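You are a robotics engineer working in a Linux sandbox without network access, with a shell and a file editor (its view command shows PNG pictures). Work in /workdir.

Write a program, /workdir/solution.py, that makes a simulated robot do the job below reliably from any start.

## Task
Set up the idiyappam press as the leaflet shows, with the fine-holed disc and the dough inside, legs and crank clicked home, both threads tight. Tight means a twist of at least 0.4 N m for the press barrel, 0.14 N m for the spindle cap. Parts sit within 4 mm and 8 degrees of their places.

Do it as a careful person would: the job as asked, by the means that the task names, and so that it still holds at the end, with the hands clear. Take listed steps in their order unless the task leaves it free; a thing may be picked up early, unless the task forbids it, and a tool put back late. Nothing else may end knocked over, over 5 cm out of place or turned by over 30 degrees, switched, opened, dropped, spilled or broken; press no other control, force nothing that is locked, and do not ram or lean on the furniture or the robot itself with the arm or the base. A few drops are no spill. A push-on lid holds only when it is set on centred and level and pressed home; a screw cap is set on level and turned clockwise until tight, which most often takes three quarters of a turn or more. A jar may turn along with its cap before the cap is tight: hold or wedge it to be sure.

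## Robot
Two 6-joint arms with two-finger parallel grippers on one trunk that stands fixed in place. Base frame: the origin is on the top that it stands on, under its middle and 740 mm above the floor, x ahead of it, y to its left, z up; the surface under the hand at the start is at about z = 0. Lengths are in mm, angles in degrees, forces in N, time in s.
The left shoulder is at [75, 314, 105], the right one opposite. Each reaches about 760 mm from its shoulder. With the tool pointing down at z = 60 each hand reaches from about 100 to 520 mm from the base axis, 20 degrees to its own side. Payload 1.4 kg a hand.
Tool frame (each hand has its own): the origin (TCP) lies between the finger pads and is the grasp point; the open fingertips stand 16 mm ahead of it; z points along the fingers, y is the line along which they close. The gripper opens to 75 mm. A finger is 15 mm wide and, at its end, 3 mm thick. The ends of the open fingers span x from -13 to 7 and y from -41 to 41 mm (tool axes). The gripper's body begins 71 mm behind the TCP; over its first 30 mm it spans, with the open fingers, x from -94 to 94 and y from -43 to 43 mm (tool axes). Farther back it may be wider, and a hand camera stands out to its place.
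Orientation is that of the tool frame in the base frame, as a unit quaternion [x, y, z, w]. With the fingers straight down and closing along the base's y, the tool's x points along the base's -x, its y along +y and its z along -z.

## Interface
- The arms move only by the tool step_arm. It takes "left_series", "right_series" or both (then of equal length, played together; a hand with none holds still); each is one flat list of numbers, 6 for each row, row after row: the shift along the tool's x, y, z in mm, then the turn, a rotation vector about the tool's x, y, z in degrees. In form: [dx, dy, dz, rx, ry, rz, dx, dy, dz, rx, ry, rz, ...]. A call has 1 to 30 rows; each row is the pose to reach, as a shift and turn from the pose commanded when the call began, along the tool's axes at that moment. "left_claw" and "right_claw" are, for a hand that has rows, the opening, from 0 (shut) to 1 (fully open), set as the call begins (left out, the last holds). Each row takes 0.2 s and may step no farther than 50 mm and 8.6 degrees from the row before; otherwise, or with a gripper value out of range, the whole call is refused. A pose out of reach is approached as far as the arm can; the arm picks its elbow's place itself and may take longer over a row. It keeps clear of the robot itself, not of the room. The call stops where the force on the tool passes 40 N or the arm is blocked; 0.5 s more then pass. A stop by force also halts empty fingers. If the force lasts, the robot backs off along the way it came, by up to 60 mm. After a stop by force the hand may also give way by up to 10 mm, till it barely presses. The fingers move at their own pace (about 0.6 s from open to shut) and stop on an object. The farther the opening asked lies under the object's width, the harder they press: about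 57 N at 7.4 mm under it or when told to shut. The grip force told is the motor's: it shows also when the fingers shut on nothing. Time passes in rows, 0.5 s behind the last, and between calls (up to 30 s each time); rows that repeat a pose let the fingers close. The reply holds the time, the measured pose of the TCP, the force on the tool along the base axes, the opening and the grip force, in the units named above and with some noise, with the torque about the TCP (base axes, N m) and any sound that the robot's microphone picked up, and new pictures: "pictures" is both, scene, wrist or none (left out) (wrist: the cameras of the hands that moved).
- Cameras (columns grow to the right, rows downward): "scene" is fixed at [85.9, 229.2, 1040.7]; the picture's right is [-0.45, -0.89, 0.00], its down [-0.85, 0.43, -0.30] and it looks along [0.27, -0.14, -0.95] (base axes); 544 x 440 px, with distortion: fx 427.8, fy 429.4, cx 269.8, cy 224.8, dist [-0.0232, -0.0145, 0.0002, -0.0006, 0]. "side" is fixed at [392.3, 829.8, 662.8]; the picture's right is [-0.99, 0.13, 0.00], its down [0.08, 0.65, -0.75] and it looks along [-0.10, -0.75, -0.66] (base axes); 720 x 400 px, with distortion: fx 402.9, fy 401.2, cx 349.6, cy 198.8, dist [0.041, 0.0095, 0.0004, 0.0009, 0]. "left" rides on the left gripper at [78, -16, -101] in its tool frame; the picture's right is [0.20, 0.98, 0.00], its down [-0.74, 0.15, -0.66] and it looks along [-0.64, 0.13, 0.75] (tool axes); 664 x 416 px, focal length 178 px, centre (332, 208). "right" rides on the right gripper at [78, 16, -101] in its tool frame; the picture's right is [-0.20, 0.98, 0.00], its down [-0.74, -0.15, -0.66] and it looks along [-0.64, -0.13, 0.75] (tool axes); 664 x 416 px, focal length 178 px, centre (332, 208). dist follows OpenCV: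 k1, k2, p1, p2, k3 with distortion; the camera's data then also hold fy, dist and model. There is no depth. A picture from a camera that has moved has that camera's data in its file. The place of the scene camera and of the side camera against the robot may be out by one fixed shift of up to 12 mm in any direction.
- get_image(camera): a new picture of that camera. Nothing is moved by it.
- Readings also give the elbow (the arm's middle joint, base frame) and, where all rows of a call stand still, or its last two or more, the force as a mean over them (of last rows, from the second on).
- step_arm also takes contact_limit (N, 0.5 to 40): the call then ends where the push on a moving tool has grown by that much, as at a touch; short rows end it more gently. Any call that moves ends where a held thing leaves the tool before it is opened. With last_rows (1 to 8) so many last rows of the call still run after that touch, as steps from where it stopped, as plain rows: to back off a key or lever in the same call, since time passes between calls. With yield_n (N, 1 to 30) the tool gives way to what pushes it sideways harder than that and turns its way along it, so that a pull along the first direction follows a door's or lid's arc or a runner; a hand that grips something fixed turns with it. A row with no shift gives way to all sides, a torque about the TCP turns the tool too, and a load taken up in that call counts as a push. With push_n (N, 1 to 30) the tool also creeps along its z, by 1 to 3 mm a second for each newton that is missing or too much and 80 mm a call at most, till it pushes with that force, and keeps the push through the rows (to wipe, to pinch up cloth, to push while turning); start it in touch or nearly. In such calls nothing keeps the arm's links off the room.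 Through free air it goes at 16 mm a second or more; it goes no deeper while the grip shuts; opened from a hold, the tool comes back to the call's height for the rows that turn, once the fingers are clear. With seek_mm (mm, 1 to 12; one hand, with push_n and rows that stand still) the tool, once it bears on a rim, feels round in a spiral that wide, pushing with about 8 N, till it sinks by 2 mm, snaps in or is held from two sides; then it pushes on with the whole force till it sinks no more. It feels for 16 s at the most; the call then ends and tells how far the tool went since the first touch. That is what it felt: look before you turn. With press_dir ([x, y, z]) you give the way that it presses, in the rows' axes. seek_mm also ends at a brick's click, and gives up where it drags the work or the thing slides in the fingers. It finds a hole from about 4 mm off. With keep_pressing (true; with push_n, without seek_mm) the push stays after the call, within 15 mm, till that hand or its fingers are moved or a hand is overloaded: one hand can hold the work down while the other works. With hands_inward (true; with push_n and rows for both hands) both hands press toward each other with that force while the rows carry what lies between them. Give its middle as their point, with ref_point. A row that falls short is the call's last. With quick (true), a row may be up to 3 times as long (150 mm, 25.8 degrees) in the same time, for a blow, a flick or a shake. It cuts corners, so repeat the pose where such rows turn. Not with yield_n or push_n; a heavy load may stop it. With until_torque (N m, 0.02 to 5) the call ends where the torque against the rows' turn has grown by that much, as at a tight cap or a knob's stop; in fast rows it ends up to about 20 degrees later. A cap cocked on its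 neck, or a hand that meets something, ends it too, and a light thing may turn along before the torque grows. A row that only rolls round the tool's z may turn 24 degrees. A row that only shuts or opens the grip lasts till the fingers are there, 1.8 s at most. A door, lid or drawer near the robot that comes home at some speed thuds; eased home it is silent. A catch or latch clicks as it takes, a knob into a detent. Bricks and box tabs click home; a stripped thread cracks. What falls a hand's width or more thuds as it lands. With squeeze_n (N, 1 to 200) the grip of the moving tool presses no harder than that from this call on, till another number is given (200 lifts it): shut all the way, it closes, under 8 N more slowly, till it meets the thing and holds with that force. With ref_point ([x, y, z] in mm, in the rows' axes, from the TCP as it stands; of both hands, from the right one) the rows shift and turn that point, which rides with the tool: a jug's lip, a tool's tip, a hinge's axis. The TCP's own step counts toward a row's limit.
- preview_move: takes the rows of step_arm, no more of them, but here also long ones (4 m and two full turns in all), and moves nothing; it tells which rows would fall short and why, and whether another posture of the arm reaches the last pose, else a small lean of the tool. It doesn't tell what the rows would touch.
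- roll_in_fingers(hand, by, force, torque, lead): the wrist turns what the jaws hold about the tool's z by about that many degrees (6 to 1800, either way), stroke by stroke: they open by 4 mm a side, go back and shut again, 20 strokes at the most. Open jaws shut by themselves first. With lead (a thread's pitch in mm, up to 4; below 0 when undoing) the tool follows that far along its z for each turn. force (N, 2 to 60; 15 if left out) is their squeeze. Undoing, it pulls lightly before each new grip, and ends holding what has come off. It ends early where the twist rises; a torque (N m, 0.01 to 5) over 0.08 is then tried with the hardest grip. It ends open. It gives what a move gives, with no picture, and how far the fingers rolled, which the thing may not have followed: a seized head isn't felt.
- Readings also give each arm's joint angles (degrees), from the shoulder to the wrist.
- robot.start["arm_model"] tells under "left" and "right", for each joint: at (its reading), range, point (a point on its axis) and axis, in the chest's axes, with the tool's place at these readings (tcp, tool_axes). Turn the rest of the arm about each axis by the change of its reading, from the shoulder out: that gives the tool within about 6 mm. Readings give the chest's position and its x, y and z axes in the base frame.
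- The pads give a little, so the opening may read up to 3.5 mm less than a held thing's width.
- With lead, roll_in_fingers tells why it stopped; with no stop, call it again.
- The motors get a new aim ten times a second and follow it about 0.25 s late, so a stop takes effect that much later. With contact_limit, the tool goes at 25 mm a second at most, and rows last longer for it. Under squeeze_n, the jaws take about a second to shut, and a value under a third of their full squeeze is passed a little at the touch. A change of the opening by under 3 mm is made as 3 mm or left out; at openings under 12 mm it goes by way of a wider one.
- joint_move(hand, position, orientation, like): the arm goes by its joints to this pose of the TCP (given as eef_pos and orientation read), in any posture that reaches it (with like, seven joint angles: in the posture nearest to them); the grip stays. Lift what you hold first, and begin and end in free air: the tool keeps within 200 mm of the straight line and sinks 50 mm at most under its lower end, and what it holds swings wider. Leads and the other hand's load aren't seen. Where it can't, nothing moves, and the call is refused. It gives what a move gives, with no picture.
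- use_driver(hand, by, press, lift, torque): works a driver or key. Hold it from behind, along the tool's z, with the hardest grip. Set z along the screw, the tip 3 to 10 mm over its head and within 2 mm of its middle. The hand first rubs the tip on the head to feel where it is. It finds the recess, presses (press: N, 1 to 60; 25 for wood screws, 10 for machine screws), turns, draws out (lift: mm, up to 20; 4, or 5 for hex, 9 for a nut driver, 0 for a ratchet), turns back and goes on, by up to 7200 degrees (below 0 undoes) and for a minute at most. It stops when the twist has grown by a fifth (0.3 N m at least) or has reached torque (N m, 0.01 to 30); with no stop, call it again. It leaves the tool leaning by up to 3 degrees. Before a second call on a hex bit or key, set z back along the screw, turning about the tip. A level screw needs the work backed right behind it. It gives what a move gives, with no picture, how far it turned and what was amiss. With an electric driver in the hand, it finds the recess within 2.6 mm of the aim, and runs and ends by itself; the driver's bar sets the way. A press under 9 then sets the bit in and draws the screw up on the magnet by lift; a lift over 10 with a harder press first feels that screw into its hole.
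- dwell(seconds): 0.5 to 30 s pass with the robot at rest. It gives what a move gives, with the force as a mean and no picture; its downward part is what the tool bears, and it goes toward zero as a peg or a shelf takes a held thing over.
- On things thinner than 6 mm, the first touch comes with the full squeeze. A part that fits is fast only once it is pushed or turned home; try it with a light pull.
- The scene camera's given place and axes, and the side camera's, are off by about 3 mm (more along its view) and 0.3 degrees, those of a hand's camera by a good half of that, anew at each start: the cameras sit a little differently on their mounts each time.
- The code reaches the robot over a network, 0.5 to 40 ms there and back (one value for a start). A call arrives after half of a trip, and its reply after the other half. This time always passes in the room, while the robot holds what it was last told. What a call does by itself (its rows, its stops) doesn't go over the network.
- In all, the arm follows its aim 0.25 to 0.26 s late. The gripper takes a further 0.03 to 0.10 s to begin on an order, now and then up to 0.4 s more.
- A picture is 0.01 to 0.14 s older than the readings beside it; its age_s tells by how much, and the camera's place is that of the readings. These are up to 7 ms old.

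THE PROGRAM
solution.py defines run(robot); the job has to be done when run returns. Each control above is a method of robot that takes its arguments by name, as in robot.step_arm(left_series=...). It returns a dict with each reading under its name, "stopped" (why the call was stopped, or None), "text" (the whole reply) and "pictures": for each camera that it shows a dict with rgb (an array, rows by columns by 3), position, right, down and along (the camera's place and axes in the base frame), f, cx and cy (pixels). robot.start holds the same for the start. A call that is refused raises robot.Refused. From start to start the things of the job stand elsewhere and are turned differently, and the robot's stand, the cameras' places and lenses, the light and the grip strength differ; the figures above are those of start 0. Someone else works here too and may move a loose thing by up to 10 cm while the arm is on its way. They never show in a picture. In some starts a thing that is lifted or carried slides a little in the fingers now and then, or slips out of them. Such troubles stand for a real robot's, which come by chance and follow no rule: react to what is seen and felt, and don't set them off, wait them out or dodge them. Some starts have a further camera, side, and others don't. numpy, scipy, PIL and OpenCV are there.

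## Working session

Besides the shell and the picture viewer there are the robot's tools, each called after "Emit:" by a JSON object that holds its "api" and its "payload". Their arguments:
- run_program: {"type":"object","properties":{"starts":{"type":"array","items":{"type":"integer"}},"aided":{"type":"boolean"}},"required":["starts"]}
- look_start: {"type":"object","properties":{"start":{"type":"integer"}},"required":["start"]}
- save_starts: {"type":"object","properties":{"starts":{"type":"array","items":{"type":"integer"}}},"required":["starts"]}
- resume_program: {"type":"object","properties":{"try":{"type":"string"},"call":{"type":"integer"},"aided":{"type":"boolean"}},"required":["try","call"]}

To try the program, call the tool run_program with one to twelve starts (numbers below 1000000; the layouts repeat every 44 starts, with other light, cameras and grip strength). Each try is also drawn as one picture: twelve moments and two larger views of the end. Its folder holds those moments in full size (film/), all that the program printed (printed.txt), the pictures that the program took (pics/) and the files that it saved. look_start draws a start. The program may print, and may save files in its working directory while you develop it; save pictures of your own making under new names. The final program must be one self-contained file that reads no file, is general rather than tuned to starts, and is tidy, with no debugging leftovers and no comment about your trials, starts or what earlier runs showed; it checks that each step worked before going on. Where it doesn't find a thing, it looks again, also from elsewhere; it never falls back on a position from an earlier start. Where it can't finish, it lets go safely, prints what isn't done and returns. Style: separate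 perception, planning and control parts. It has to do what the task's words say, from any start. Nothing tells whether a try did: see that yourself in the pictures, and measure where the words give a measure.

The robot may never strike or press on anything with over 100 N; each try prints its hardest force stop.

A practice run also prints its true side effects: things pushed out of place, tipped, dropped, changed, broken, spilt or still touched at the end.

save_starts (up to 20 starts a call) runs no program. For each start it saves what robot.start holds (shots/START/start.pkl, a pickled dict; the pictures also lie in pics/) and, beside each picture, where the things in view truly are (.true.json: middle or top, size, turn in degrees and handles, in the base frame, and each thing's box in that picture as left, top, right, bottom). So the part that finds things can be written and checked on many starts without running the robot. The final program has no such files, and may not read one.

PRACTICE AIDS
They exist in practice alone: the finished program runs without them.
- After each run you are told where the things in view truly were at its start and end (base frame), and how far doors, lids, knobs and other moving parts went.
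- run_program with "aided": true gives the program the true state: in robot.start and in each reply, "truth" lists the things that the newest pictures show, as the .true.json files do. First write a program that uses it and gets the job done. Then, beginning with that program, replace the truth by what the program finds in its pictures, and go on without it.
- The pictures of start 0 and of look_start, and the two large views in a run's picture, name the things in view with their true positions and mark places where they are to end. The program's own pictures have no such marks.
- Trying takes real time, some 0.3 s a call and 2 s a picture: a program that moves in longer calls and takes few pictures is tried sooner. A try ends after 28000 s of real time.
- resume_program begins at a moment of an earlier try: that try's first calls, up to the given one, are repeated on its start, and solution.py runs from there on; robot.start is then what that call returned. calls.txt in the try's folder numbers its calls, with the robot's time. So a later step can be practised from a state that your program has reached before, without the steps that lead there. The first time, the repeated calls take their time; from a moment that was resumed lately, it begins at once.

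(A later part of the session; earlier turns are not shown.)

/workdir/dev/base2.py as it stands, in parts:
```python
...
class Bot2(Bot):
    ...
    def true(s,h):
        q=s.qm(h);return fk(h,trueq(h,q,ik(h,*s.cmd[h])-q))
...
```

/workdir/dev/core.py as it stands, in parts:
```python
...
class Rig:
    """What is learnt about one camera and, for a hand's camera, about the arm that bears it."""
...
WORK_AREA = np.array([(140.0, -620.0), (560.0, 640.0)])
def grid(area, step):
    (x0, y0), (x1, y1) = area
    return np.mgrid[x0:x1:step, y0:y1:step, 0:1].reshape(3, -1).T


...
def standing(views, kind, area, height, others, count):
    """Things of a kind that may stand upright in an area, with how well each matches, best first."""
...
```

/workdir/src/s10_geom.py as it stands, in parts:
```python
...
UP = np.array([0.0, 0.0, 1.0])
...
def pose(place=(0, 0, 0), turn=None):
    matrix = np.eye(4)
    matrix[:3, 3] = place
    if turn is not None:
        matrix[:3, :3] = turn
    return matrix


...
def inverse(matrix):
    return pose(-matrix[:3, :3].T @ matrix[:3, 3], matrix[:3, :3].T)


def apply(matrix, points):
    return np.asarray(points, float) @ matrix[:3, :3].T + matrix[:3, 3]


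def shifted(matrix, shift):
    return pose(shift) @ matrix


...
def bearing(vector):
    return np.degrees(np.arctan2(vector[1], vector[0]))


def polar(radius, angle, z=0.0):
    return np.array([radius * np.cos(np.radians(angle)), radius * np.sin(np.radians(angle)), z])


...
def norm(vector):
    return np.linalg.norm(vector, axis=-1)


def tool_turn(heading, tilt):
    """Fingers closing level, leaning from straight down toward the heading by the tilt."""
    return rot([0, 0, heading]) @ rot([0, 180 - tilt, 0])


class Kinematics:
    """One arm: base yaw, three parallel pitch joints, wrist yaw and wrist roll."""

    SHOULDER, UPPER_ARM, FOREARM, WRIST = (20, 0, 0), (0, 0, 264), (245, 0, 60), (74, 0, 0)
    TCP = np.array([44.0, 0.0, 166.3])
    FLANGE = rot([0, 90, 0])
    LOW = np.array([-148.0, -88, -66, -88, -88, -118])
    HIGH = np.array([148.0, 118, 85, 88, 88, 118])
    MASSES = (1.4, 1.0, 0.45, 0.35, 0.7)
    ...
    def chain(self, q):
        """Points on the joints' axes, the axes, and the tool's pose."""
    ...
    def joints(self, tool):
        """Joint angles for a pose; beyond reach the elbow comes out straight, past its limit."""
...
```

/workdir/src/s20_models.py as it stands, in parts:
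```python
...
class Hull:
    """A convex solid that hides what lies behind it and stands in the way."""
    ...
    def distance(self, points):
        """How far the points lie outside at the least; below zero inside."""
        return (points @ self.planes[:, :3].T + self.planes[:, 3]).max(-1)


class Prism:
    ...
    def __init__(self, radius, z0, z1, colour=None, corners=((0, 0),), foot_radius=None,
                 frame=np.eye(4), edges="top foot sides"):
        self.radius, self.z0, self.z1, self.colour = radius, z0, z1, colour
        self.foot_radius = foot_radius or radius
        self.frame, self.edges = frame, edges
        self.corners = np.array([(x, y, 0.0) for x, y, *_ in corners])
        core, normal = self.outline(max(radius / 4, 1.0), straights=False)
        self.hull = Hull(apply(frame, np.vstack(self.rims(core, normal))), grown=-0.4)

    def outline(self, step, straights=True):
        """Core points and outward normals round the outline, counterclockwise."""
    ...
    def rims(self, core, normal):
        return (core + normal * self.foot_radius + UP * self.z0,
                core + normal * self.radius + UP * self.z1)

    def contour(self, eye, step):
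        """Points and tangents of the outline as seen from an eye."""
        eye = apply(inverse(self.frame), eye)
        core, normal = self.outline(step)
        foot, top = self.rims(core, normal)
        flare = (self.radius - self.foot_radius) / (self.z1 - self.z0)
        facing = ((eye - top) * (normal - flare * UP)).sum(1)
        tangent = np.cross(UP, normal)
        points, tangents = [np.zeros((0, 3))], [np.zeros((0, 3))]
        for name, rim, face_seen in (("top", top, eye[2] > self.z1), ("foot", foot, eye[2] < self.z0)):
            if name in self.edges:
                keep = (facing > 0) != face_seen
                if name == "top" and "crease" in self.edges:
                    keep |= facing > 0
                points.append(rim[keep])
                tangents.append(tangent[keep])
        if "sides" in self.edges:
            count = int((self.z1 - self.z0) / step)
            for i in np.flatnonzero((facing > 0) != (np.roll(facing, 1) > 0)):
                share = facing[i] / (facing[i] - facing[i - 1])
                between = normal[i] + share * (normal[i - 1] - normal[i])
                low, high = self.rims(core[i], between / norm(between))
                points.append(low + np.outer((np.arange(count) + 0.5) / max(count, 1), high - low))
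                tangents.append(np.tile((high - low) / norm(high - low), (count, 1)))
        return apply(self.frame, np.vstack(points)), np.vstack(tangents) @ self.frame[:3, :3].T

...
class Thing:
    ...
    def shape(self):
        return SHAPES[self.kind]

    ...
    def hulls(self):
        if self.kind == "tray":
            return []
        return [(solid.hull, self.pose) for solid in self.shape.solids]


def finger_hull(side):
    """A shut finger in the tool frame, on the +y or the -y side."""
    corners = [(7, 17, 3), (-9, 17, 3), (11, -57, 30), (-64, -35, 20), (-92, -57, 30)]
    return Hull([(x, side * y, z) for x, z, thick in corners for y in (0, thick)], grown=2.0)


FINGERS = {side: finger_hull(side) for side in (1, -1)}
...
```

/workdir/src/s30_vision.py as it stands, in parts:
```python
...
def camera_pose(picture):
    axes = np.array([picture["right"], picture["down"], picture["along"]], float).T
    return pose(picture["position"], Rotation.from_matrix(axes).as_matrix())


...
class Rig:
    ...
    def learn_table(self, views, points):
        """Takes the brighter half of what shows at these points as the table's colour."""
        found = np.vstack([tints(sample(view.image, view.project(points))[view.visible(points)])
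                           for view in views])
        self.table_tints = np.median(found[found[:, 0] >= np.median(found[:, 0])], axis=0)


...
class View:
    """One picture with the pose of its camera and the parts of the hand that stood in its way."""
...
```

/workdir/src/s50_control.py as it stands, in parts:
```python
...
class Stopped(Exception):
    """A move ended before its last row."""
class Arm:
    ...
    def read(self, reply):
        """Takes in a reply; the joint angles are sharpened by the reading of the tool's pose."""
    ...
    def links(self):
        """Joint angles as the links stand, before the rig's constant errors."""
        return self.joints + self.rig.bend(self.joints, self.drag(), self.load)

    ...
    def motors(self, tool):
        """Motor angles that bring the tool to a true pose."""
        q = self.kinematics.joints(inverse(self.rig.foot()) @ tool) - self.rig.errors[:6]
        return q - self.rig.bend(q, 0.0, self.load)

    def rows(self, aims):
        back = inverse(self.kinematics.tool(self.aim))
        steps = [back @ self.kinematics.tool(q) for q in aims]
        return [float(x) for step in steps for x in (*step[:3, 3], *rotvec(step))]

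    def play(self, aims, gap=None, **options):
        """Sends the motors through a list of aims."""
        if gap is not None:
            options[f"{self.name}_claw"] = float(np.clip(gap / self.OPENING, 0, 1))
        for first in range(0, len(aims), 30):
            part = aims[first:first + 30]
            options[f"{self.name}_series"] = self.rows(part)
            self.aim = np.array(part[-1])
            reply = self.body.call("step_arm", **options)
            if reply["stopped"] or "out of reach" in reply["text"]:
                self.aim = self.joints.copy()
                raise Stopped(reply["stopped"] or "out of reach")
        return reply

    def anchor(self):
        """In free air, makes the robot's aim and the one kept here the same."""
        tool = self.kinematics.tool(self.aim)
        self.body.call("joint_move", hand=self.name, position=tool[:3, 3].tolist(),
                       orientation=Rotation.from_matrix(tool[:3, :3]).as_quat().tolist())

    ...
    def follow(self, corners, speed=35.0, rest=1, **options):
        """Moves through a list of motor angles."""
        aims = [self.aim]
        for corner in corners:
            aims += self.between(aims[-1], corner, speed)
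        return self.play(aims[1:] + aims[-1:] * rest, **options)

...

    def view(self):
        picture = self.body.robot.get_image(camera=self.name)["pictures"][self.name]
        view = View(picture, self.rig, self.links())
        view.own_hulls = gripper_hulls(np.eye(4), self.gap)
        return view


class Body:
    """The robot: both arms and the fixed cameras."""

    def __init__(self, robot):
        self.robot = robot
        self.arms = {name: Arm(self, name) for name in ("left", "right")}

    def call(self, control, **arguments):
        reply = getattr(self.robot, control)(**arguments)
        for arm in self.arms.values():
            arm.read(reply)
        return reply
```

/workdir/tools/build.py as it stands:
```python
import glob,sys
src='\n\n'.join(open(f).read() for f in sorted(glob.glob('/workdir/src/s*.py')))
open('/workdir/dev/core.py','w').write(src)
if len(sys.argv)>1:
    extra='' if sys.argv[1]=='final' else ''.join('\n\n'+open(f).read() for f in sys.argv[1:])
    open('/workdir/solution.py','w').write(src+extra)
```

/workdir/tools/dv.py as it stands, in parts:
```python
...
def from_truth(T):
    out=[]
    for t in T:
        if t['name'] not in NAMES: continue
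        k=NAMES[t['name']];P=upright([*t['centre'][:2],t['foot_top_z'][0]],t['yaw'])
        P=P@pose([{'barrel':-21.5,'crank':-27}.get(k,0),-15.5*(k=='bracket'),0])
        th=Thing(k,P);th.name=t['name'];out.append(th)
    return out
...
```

```bash
cd /workdir; export OMP_NUM_THREADS=1; python - <<'E'
p='src/s20_models.py';s=open(p).read()
s=s.replace('''        self.hull = Hull(apply(frame, np.vstack(self.rims(core, normal))), grown=-0.4)
''','''        self.hull = Hull(apply(frame, np.vstack(self.rims(core, normal))), grown=-0.4)
        self.skin = self.skin_points(6.0)
''')
s=s.replace('''    def contour(self, eye, step):
        """Points and tangents of the outline as seen from an eye."""''','''    def skin_points(self, step):
        """Points over the sides and the top."""
        foot, top = self.rims(*self.outline(step))
        middle = top.mean(0)
        rings = [foot + (top - foot) * share
                 for share in np.linspace(0, 1, 2 + int((self.z1 - self.z0) / step))]
        rings += [middle + (top[::2] - middle) * share
                  for share in np.arange(0, 1, 2 * step / norm(top - middle).max())]
        return apply(self.frame, np.vstack(rings))

    def contour(self, eye, step):
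        """Points and tangents of the outline as seen from an eye."""''')
s=s.replace('''        return [(solid.hull, self.pose) for solid in self.shape.solids]
''','''        return [(solid.hull, self.pose) for solid in self.shape.solids]

    def skin(self):
        if self.kind == "tray":
            solid = self.shape.solids[0]
            core, normal = solid.outline(6.0)
            return apply(self.pose, core + normal * (solid.radius - 3) + solid.z1 * UP)
        return apply(self.pose, np.vstack([solid.skin for solid in self.shape.solids]))
''')
i=s.index('def finger_hull')
s=s[:i]+'''def finger_hull(side, grown):
    """A shut finger in the tool frame, on the +y or the -y side."""
    corners = [(7, 16.5, 3), (-8, 16.5, 3), (11, -57, 30), (-62, -35, 20), (-92, -57, 30)]
    return Hull([(x, side * y, z) for x, z, thick in corners for y in (0, thick)], grown)


FINGERS = {(side, grown): finger_hull(side, grown) for side in (1, -1) for grown in (0, 2)}
PALM = [Hull([(x, y, z) for x in (-94, 11) for y in (-48, 48) for z in (-57, -88)], grown=2.0),
        Hull([polar(31, a, z) - (44, 0, 0) for a in range(0, 360, 30) for z in (-88, -215)])]
CAMERA_STALK = Hull([(x, y, z) for x, y, z in itertools.product((-20, 100), (-30, 30), (-84, -128))])
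TIP = np.array([-1.0, 0.0, 10.0])          # the point of the tool that is set on a part's axis
TIP_DEPTH = 8.0                            # how far the fingers reach below it


def gripper_hulls(gap, grown=0):
    """The fingers and the palm in the tool frame."""
    return ([(FINGERS[side, grown], pose((0, side * gap / 2, 0))) for side in (1, -1)]
            + [(hull, np.eye(4)) for hull in PALM])
'''
open(p,'w').write(s)
p='src/s10_geom.py';s=open(p).read()
s=s.replace('''class Kinematics:''','''def heading_of(tool):
    return bearing(tool[:3, 1]) - 90


def tilt_of(tool):
    return bearing((-tool[2, 2], tool[2, 0]))


class Kinematics:''')
open(p,'w').write(s)
E
git mv 2>/dev/null; mv src/s50_control.py src/s70_control.py
cat > src/s60_plan.py <<'E'
# ======================================================================================
# Planning: reach, free space and routes
# ======================================================================================

def tool_at(point, heading, tilt):
    """The pose of the tool that has its tip at a point."""
    turn = tool_turn(heading, tilt)
    return pose(point - turn @ TIP, turn)


def radial(arm, point):
    return bearing(point - arm.kinematics.base)


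def margin(arm, tool):
    return arm.kinematics.margin(arm.motors(tool))


def least_tilt(arm, spots, start=0.0, spare=3.0):
    """The least tilt at which the tip reaches all these points with their headings, or None."""
    for tilt in np.arange(start, 66, 2.0):
        if all(margin(arm, tool_at(point, heading, tilt)) > spare for point, heading in spots):
            return tilt
    return None


def column(centre, radius, height):
    return np.array([polar(radius, angle, z) + (*centre, 0)
                     for angle in range(0, 360, 15) for z in np.arange(0, height, 20)])


ROBOT_BODY = np.vstack([column((60, 300), 55, 180), column((60, -300), 55, 180),
                        column((-30, 0), 60, 500)])


class Space:
    """What stands in the way of a hand: things, the robot's body, the table, the leaflet behind."""

    BACK_SLOPE = 0.6

    def __init__(self, things, back, floor=0.0):
        self.points = np.vstack([ROBOT_BODY] + [thing.skin() for thing in things])
        self.back, self.floor = back, floor

    def clearance(self, tool, hulls, above=-np.inf):
        """Least distance of hulls on the tool from what is in the way above a height."""
        points = self.points[(norm(self.points - tool[:3, 3]) < 230) & (self.points[:, 2] > above)]
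        least = 100.0
        for hull, frame in hulls:
            frame = tool @ frame
            x, _, z = apply(frame, hull.corners).T
            least = min(least, (self.back + self.BACK_SLOPE * z - x).min())
            if self.floor > above:
                least = min(least, z.min() - self.floor)
            near = points[norm(points - apply(frame, hull.centre)) < hull.radius + least]
            if len(near):
                least = min(least, hull.distance(apply(inverse(frame), near)).min())
        return least


def hand_hulls(gap):
    return gripper_hulls(gap) + [(CAMERA_STALK, np.eye(4))]


def raised(arm, q, height, back):
    """Motor angles with the tip at a height at the least, and drawn back toward the arm's foot."""
    tool = arm.rig.chain(q)[2]
    point = apply(tool, TIP)
    point[2] = max(point[2], height)
    point -= polar(back, radial(arm, point))
    tilt = least_tilt(arm, [(point, heading_of(tool))], tilt_of(tool), 1.0)
    return None if tilt is None else arm.motors(tool_at(point, heading_of(tool), tilt))


def route(arm, space, hulls, start, end):
    """Corners of a short way through the joints that keeps clear, the more so the farther out."""
    def tool(q):
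        return arm.rig.chain(q)[2]

    ends = [(tool(q)[:3, 3], space.clearance(tool(q), hulls)) for q in (start, end)]

    def lack(corners):
        worst = 0.0
        for a, b in zip(corners, corners[1:]):
            for share in np.linspace(0, 1, 2 + int(abs(b - a).max() / 2.5))[1:]:
                here = tool(a + (b - a) * share)
                need = min(32.0, *(room + 0.25 * norm(here[:3, 3] - at) for at, room in ends))
                worst = max(worst, need - space.clearance(here, hulls))
                if worst > best[0]:
                    return worst
        return worst

    ways = [[start, end]]
    for height, back in itertools.product(range(100, 380, 40), (0, 110)):
        first, last = raised(arm, start, height, 0), raised(arm, end, height, back)
        ways += [[start, *vias, end] for vias in ([first], [last], [first, last])
                 if all(via is not None for via in vias)]
    best = np.inf, None
    for corners in sorted(ways, key=lambda way: norm(np.diff(way, axis=0)).sum()):
        best = min(best, (lack(corners), corners), key=lambda entry: entry[0])
        if best[0] < 2.0:
            break
    return best[1][1:]


def rest_pose(arm):
    heading = -80.0 * arm.sign
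    return tool_at(arm.kinematics.base * (1, 1, 0) + polar(230, heading, 225), heading, 16)


def survey_poses(arm, board):
    """Poses from which a hand sees its side of the table, with all of its joints varied."""
    side = -arm.sign
    poses = []
    for x, out, z, heading, lean in ((260, 380, 215, -25, 0), (390, 350, 175, -65, 6),
                                     (390, 270, 165, 20, 0), (300, 200, 175, 55, 8),
                                     (240, 230, 170, 0, 0), (270, 80, 245, 10, 0),
                                     (370, 110, 170, -55, 0), (335, 0, 215, -30, 6),
                                     (270, -40, 170, -15, 0), (350, -140, 175, -45, 0)):
        point = np.array([x, board[1] + side * out, z], float)
        if norm((point - arm.kinematics.base)[:2]) < 215:
            point = arm.kinematics.base * (1, 1, 0) + polar(215, radial(arm, point), z)
        heading = radial(arm, point) + np.clip(side * heading - radial(arm, point), -75, 75)
        tilt = least_tilt(arm, [(point, heading)], spare=5.0)
        if tilt is not None and tilt < 42:
            poses.append(tool_at(point, heading, least_tilt(arm, [(point, heading)], tilt + lean) or tilt))
    return poses
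E
python - <<'E'
p='/workdir/src/s70_control.py';s=open(p).read()
old=s[s.index('    def play('):s.index('    def anchor(')]
new='''    def play(self, aims, gap=None, **options):
        """Sends the motors through a list of aims."""
        if gap is not None:
            options[f"{self.name}_claw"] = float(np.clip(gap / self.OPENING, 0, 1))
        for first in range(0, len(aims), 30):
            part = aims[first:first + 30]
            options[f"{self.name}_series"] = self.rows(part)
            reply = self.body.call("step_arm", **options)
            self.aim = np.array(part[-1])
            if reply["stopped"] or "out of reach" in reply["text"]:
                self.aim = self.joints.copy()
                raise Stopped(reply["stopped"] or "out of reach")
        return reply

'''
s=s.replace(old,new)
old=s[s.index('    def view('):s.index('class Body')]
new='''    def view(self):
        picture = self.body.robot.get_image(camera=self.name)["pictures"][self.name]
        return View(picture, self.rig, self.links(), gripper_hulls(self.gap, grown=2))


'''
s=s.replace(old,new)
open(p,'w').write(s)
E
python tools/build.py; cat > solution.py <<'E'
import sys; sys.path.insert(0,'/workdir/tools')
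from dv import *
def run(robot):
    b=Body(robot);L,R=b.arms.values();high=Space([],480,125);out=[];t0=time.time()
    for a in (L,R):
        a.aim=a.motors(shifted(a.tool,(0,0,15)));a.anchor()
        a.follow(route(a,high,hand_hulls(75),a.aim,a.motors(rest_pose(a))),45)
    r=robot.get_image(camera='scene');p=r['pictures']['scene'];v=View(p,Rig(camera_pose(p)))
    out.append(dict(pic=p,h='scene',truth=r['truth']))
    v.rig.learn_table([v],grid(WORK_AREA,20.));board=standing([v],'board',WORK_AREA,0,[],2)[0][1]
    for a in (L,R):
        for T in survey_poses(a,board.place):
            a.follow(route(a,high,hand_hulls(75),a.aim,a.motors(T)),45,rest=2)
            r=robot.get_image(camera=a.name)
            out.append(dict(pic=r['pictures'][a.name],h=a.name,links=a.links(),gap=a.gap,rig=a.rig,truth=r['truth']))
        a.follow(route(a,high,hand_hulls(75),a.aim,a.motors(rest_pose(a))),45)
    pickle.dump(out,open('survey.pkl','wb'));print(len(out),round(time.time()-t0),round(time.process_time()))
E
cat > tmp/l.py <<'E'
import sys; sys.path.insert(0,'/workdir/tools')
from dv import *
class F: pass
for s in (0,5,7):
    f=F();f.start=pickle.load(open(f'shots/{s}/start.pkl','rb'));b=Body(f);high=Space([],480,125)
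    B=[t for t in from_truth(json.load(open(f'shots/{s}/pics/000_scene.true.json'))['things']) if t.kind=='board'][0]
    for a in b.arms.values():
        q=a.motors(shifted(a.tool,(0,0,15)));t0=time.time()
        for T in [rest_pose(a)]+survey_poses(a,B.place)+[rest_pose(a)]:
            r=route(a,high,hand_hulls(75),q,a.motors(T));q=r[-1]
            if s: print(s,a.name,len(r),apply(T,TIP).round(),round(heading_of(T)),round(tilt_of(T)),q.round(),round(high.clearance(T,hand_hulls(75))))
        print(time.time()-t0)
E
python tmp/l.py
```

```text
2.021284580230713
1.8868968486785889
5 left 1 [100. 527. 225.] 80 -16 [ 80. -10.  -3.  86.   0.  -0.] 92
5 left 1 [270. 253. 215.] -25 -20 [-11. -17.   5.  82.   5.  13.] 81
5 left 1 [390. 225. 175.] -65 -22 [-9.  9. -9. 77. 18. 54.] 41
5 left 1 [390. 145. 165.] 20 -14 [-25.  19. -21.  81. -10. -44.] 32
5 left 1 [240. 105. 170.] 0 -10 [-45.  -1.   1.  82.  -7. -45.] 37
5 left 1 [370. -15. 170.] -55 -18 [-45.  36. -47.  83.   3.   9.] 36
5 left 1 [ 335. -125.  215.] -30 -44 [-63.  28. -36.  58. -22. -25.] 80
5 left 1 [ 270. -165.  170.] -15 -40 [-73.  44. -56.  78. -33. -51.] 35
5 left 1 [100. 527. 225.] 80 -16 [ 80. -10.  -3.  86.   0.  -0.] 92
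2.0616846084594727
5 right 1 [ 100. -527.  225.] -80 -16 [-80. -10.  -3.  86.  -0.   0.] 92
5 right 1 [ 390. -395.  165.] -20 -10 [-16.  17. -18.  80.   1.   4.] 32
5 right 1 [ 300. -325.  175.] -55 -20 [ -2. -11.  10.  78.  16.  51.] 41
5 right 1 [ 266. -363.  170.] 0 -8 [-16. -10.  10.  82.  -2. -16.] 37
5 right 1 [ 270. -205.  245.] -10 -32 [ 34. -18.   1.  83.  22.  40.] 100
5 right 1 [ 370. -235.  170.] 55 -10 [ 13.  11. -11.  83.  -7. -41.] 37
5 right 1 [ 335. -125.  215.] 30 -24 [ 33.   2. -10.  74.   1.   3.] 81
5 right 1 [270. -85. 170.] 15 -8 [44.  9. -9. 83.  4. 29.] 37
5 right 1 [350.  15. 175.] 45 -18 [ 47.  31. -41.  81.   1.   2.] 41
5 right 1 [ 100. -527.  225.] -80 -16 [-80. -10.  -3.  86.  -0.   0.] 92
1.884505033493042
7 left 1 [100. 527. 225.] 80 -16 [ 80. -10.  -3.  86.   0.  -0.] 92
7 left 1 [390. 440. 165.] 20 -10 [ 23.  21. -23.  82.   1.   3.] 32
7 left 1 [300. 370. 175.] 55 -18 [ 14.  -9.   9.  77. -12. -39.] 41
7 left 1 [248. 404. 170.] 0 -8 [ 27. -10.  10.  82.   4.  27.] 37
7 left 1 [270. 250. 245.] 10 -30 [-20. -21.   3.  82. -15. -27.] 100
7 left 1 [370. 280. 170.] -55 -12 [-4.  8. -8. 82.  9. 50.] 37
7 left 1 [335. 170. 215.] -30 -24 [-25.  -3.  -5.  74.   2.   5.] 81
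7 left 1 [270. 130. 170.] -15 -8 [-38.   2.  -1.  81.  -3. -22.] 37
7 left 1 [350.  30. 175.] -45 -14 [-43.  27. -34.  83.   0.   2.] 42
7 left 1 [100. 527. 225.] 80 -16 [ 80. -10.  -3.  86.   0.  -0.] 92
1.8119499683380127
7 right 1 [ 100. -527.  225.] -80 -16 [-80. -10.  -3.  86.  -0.   0.] 92
7 right 1 [ 260. -210.  215.] 25 -18 [ 24. -15.   3.  83.  -0.  -1.] 81
7 right 1 [ 390. -180.  175.] 65 -20 [ 18.  12. -13.  77. -15. -46.] 41
7 right 1 [ 390. -100.  165.] -20 -16 [ 32.  24. -27.  83.  13.  51.] 32
7 right 1 [240. -60. 170.] 0 -12 [52.  6. -6. 82.  9. 52.] 37
7 right 1 [370.  60. 170.] 55 -22 [ 49.  42. -57.  82.  -2.  -6.] 36
7 right 1 [ 100. -527.  225.] -80 -16 [-80. -10.  -3.  86.  -0.   0.] 92
1.3824145793914795
```

```bash
cd /workdir; export OMP_NUM_THREADS=1; python - <<'E'
p='/workdir/src/s10_geom.py';s=open(p).read()
s=s.replace("return bearing((-tool[2, 2], tool[2, 0]))","return bearing((-tool[2, 2], -tool[2, 0]))")
open(p,'w').write(s)
p='/workdir/src/s60_plan.py';s=open(p).read()
s=s[:s.index('def survey_poses')]+'''def survey_poses(arm, board, count=10):
    """Poses from which a hand sees the board and the trays, with its joints as varied as can be."""
    options = []
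    for x, y, z, swing in itertools.product((-60, 0, 60), range(-330, 331, 55), (165, 230), (-50, 0, 50)):
        target = np.array([board[0] + x, board[1] + y, z])
        heading = radial(arm, target) + swing
        point = target - polar(0.45 * z, heading)
        if norm((point - arm.kinematics.base)[:2]) > 210 and abs(heading) < 85:
            tilt = least_tilt(arm, [(point, heading)], spare=5.0)
            if tilt is not None and tilt < 30:
                options.append(tool_at(point, heading, tilt))
    angles = np.array([arm.motors(tool) for tool in options]) * (1, 1, 0.7, 2, 1.5, 0.5)
    chosen = [min(range(len(options)), key=lambda i: norm(options[i][:2, 3] - board[:2] + (70, 0)))]
    while len(chosen) < count:
        chosen.append(norm(angles[:, None] - angles[chosen]).min(1).argmax())
    return [options[i] for i in sorted(chosen, key=lambda i: arm.sign * angles[i, 0])]
'''
open(p,'w').write(s)
E
python tools/build.py; python tmp/l.py
```

```text
1.8602871894836426
1.8504996299743652
5 left 1 [100. 527. 225.] 80 16 [ 80. -10.  -3.  86.   0.  -0.] 92
5 left 1 [302. 275. 165.] -70 12 [-7. -6.  8. 83. 11. 62.] 32
5 left 1 [289. 234. 230.] -16 22 [-16. -13.  -1.  81.  -0.  -0.] 96
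5 left 1 [378. 169. 165.] -82 14 [-22.  15. -15.  83.  12.  59.] 32
5 left 1 [326. 164. 165.] 34 12 [-26.   6.  -4.  82. -10. -60.] 32
5 left 1 [325. 134. 165.] -32 8 [-32.  12. -11.  81.   0.  -0.] 32
5 left 1 [203. 121. 230.] -51 22 [-51. -15.   1.  82.   0.  -0.] 96
5 left 1 [196. 132. 165.] 14 18 [-54. -14.  14.  83. -17. -68.] 31
5 left 1 [314. -23. 165.] 6 24 [-56.  26. -30.  82. -21. -60.] 31
5 left 1 [232.  -5. 165.] -61 10 [-61.  18. -20.  81.   0.  -0.] 32
5 left 1 [ 238. -112.  165.] -67 18 [-67.  37. -48.  82.   0.  -0.] 31
5 left 1 [100. 527. 225.] 80 16 [ 80. -10.  -3.  86.   0.  -0.] 92
1.8464667797088623
5 right 1 [ 100. -527.  225.] -80 16 [-80. -10.  -3.  86.  -0.   0.] 92
5 right 1 [ 196. -472.  165.] 13 16 [-53. -13.  13.  83. -15. -66.] 32
5 right 1 [ 321. -486.  165.] 25 12 [-35.  10. -10.  83. -10. -59.] 32
5 right 1 [ 315. -382.  165.] -80 10 [-20.  -0.   2.  83.   9.  60.] 32
5 right 1 [ 285. -331.  230.] -8 22 [ -8. -15.   1.  82.  -0.  -0.] 96
5 right 1 [ 295. -302.  165.] 64 12 [  1.  -8.   9.  83. -11. -62.] 32
5 right 1 [ 330. -188.  165.] -39 10 [20.  5. -4. 83.  9. 59.] 32
5 right 1 [ 272. -118.  165.] 41 6 [41.  6. -4. 82. -0. -0.] 33
5 right 1 [ 195. -112.  165.] -10 14 [ 55. -10.  11.  83.  13.  64.] 32
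5 right 1 [293. 139. 165.] 62 26 [ 62.  42. -55.  76.  -0.   0.] 31
5 right 1 [254.  87. 165.] 6 28 [ 69.  30. -36.  81.  25.  60.] 31
5 right 1 [ 100. -527.  225.] -80 16 [-80. -10.  -3.  86.  -0.   0.] 92
1.8128037452697754
7 left 1 [100. 527. 225.] 80 16 [ 80. -10.  -3.  86.   0.  -0.] 92
7 left 1 [232. 426. 165.] -29 18 [ 40. -15.  15.  83.  17.  68.] 31
7 left 1 [352. 464. 165.] 29 8 [ 29.  17. -18.  82.   0.  -0.] 32
7 left 1 [286. 372. 165.] 81 12 [ 19.  -8.   9.  83. -11. -62.] 32
7 left 1 [314. 286. 230.] -3 20 [-3. -8. -5. 83.  0.  0.] 96
7 left 1 [283. 243. 165.] -79 14 [-14. -10.  11.  83.  13.  64.] 32
7 left 1 [409. 134. 165.] -84 20 [-23.  22. -25.  82.  17.  60.] 31
7 left 1 [297. 182. 165.] 36 10 [-24.  -1.   3.  83.  -9. -60.] 32
7 left 1 [ 371. -101.  165.] -52 28 [-52.  43. -55.  74.   0.   0.] 31
7 left 1 [239.  36. 230.] -56 20 [-56.   6. -19.  83.  -0.  -0.] 96
7 left 1 [224. -93. 165.] -10 26 [-72.  29. -34.  82. -23. -60.] 31
7 left 1 [100. 527. 225.] 80 16 [ 80. -10.  -3.  86.   0.  -0.] 92
1.8307716846466064
7 right 1 [ 100. -527.  225.] -80 16 [-80. -10.  -3.  86.  -0.   0.] 92
7 right 1 [ 285. -233.  165.] 81 12 [ 18.  -8.   9.  83. -11. -62.] 32
7 right 1 [ 402. -178.  165.] 79 16 [ 19.  19. -20.  83. -14. -59.] 32
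7 right 1 [ 352. -141.  165.] 29 8 [ 29.  16. -17.  82.   0.  -0.] 32
7 right 1 [348. -78. 165.] -21 16 [ 39.  19. -20.  83.  14.  59.] 32
7 right 1 [ 227. -135.  165.] -19 12 [43. -8.  9. 83. 11. 62.] 32
7 right 1 [365.   7. 165.] 45 16 [ 45.  35. -44.  83.   0.   0.] 32
7 right 1 [ 226. -125.  230.] 47 22 [ 47. -13.  -1.  81.   0.   0.] 96
7 right 1 [246.  25. 230.] 60 22 [ 60.  17. -33.  83.   0.  -0.] 96
7 right 1 [266. 157. 165.] 66 26 [ 66.  45. -60.  78.  -0.  -0.] 31
7 right 1 [224. 102. 165.] 10 28 [ 73.  30. -36.  81.  25.  60.] 31
7 right 1 [ 100. -527.  225.] -80 16 [-80. -10.  -3.  86.  -0.   0.] 92
1.8436148166656494
```

```bash
cd /workdir; export OMP_NUM_THREADS=1; python - <<'E'
p='/workdir/src/s60_plan.py';s=open(p).read()
s=s[:s.index('def survey_poses')]+'''def survey_poses(arm, board, count=10):
    """Poses from which a hand sees the board and the trays, with its joints as varied as can be."""
    options = []
    for x, y, swing, (z, lean) in itertools.product((-60, 0, 60), range(-330, 331, 55), (-50, 0, 50),
                                                    ((165, 0), (230, 0), (165, 28))):
        target = np.array([board[0] + x, board[1] + y, z])
        heading = radial(arm, target) + swing
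        point = target - polar(0.45 * z + 2 * lean, heading)
        if norm((point - arm.kinematics.base)[:2]) > 210 and abs(heading) < 85:
            tilt = least_tilt(arm, [(point, heading)], lean, 5.0)
            if tilt is not None and tilt < 31:
                options.append(tool_at(point, heading, tilt))
    angles = np.array([arm.motors(tool) for tool in options]) * (1, 1, 0.7, 2, 1.5, 0.5)
    chosen = [min(range(len(options)), key=lambda i: norm(options[i][:2, 3] - board[:2] + (70, 0)))]
    while len(chosen) < count:
        chosen.append(norm(angles[:, None] - angles[chosen]).min(1).argmax())
    return [options[i] for i in sorted(chosen, key=lambda i: arm.sign * angles[i, 0])]
'''
open(p,'w').write(s)
E
python tools/build.py; python tmp/l.py | sed -n 16,28p
```

```text
5 right 1 [ 100. -527.  225.] -80 16 [-80. -10.  -3.  86.  -0.   0.] 92
5 right 1 [ 270. -509.  165.] 25 28 [-53.   1.   2.  80. -27. -77.] 31
5 right 2 [ 321. -423.  165.] -25 6 [-25.   8.  -7.  82.   0.   0.] 33
5 right 1 [ 263. -362.  165.] -17 28 [-17. -29.  27.  64.  -0.  -0.] 31
5 right 1 [ 361. -252.  165.] 78 28 [  1.   3.  -0.  80. -27. -76.] 31
5 right 3 [ 355. -329.  165.] -75 28 [ 3.  1.  2. 80. 27. 77.] 31
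5 right 2 [ 272. -118.  165.] 41 6 [41.  6. -4. 82. -0. -0.] 33
5 right 2 [ 275. -115.  165.] -30 28 [50. -1.  4. 81. 28. 78.] 31
5 right 1 [293. 139. 165.] 62 26 [ 62.  42. -55.  76.  -0.   0.] 31
5 right 1 [207. -20. 165.] 62 28 [62. -7. 12. 57.  0.  0.] 31
5 right 2 [142. 116. 165.] 15 30 [ 85.  29. -33.  83.  28.  67.] 4
5 right 2 [ 100. -527.  225.] -80 16 [-80. -10.  -3.  86.  -0.   0.] 92
2.2098939418792725
```

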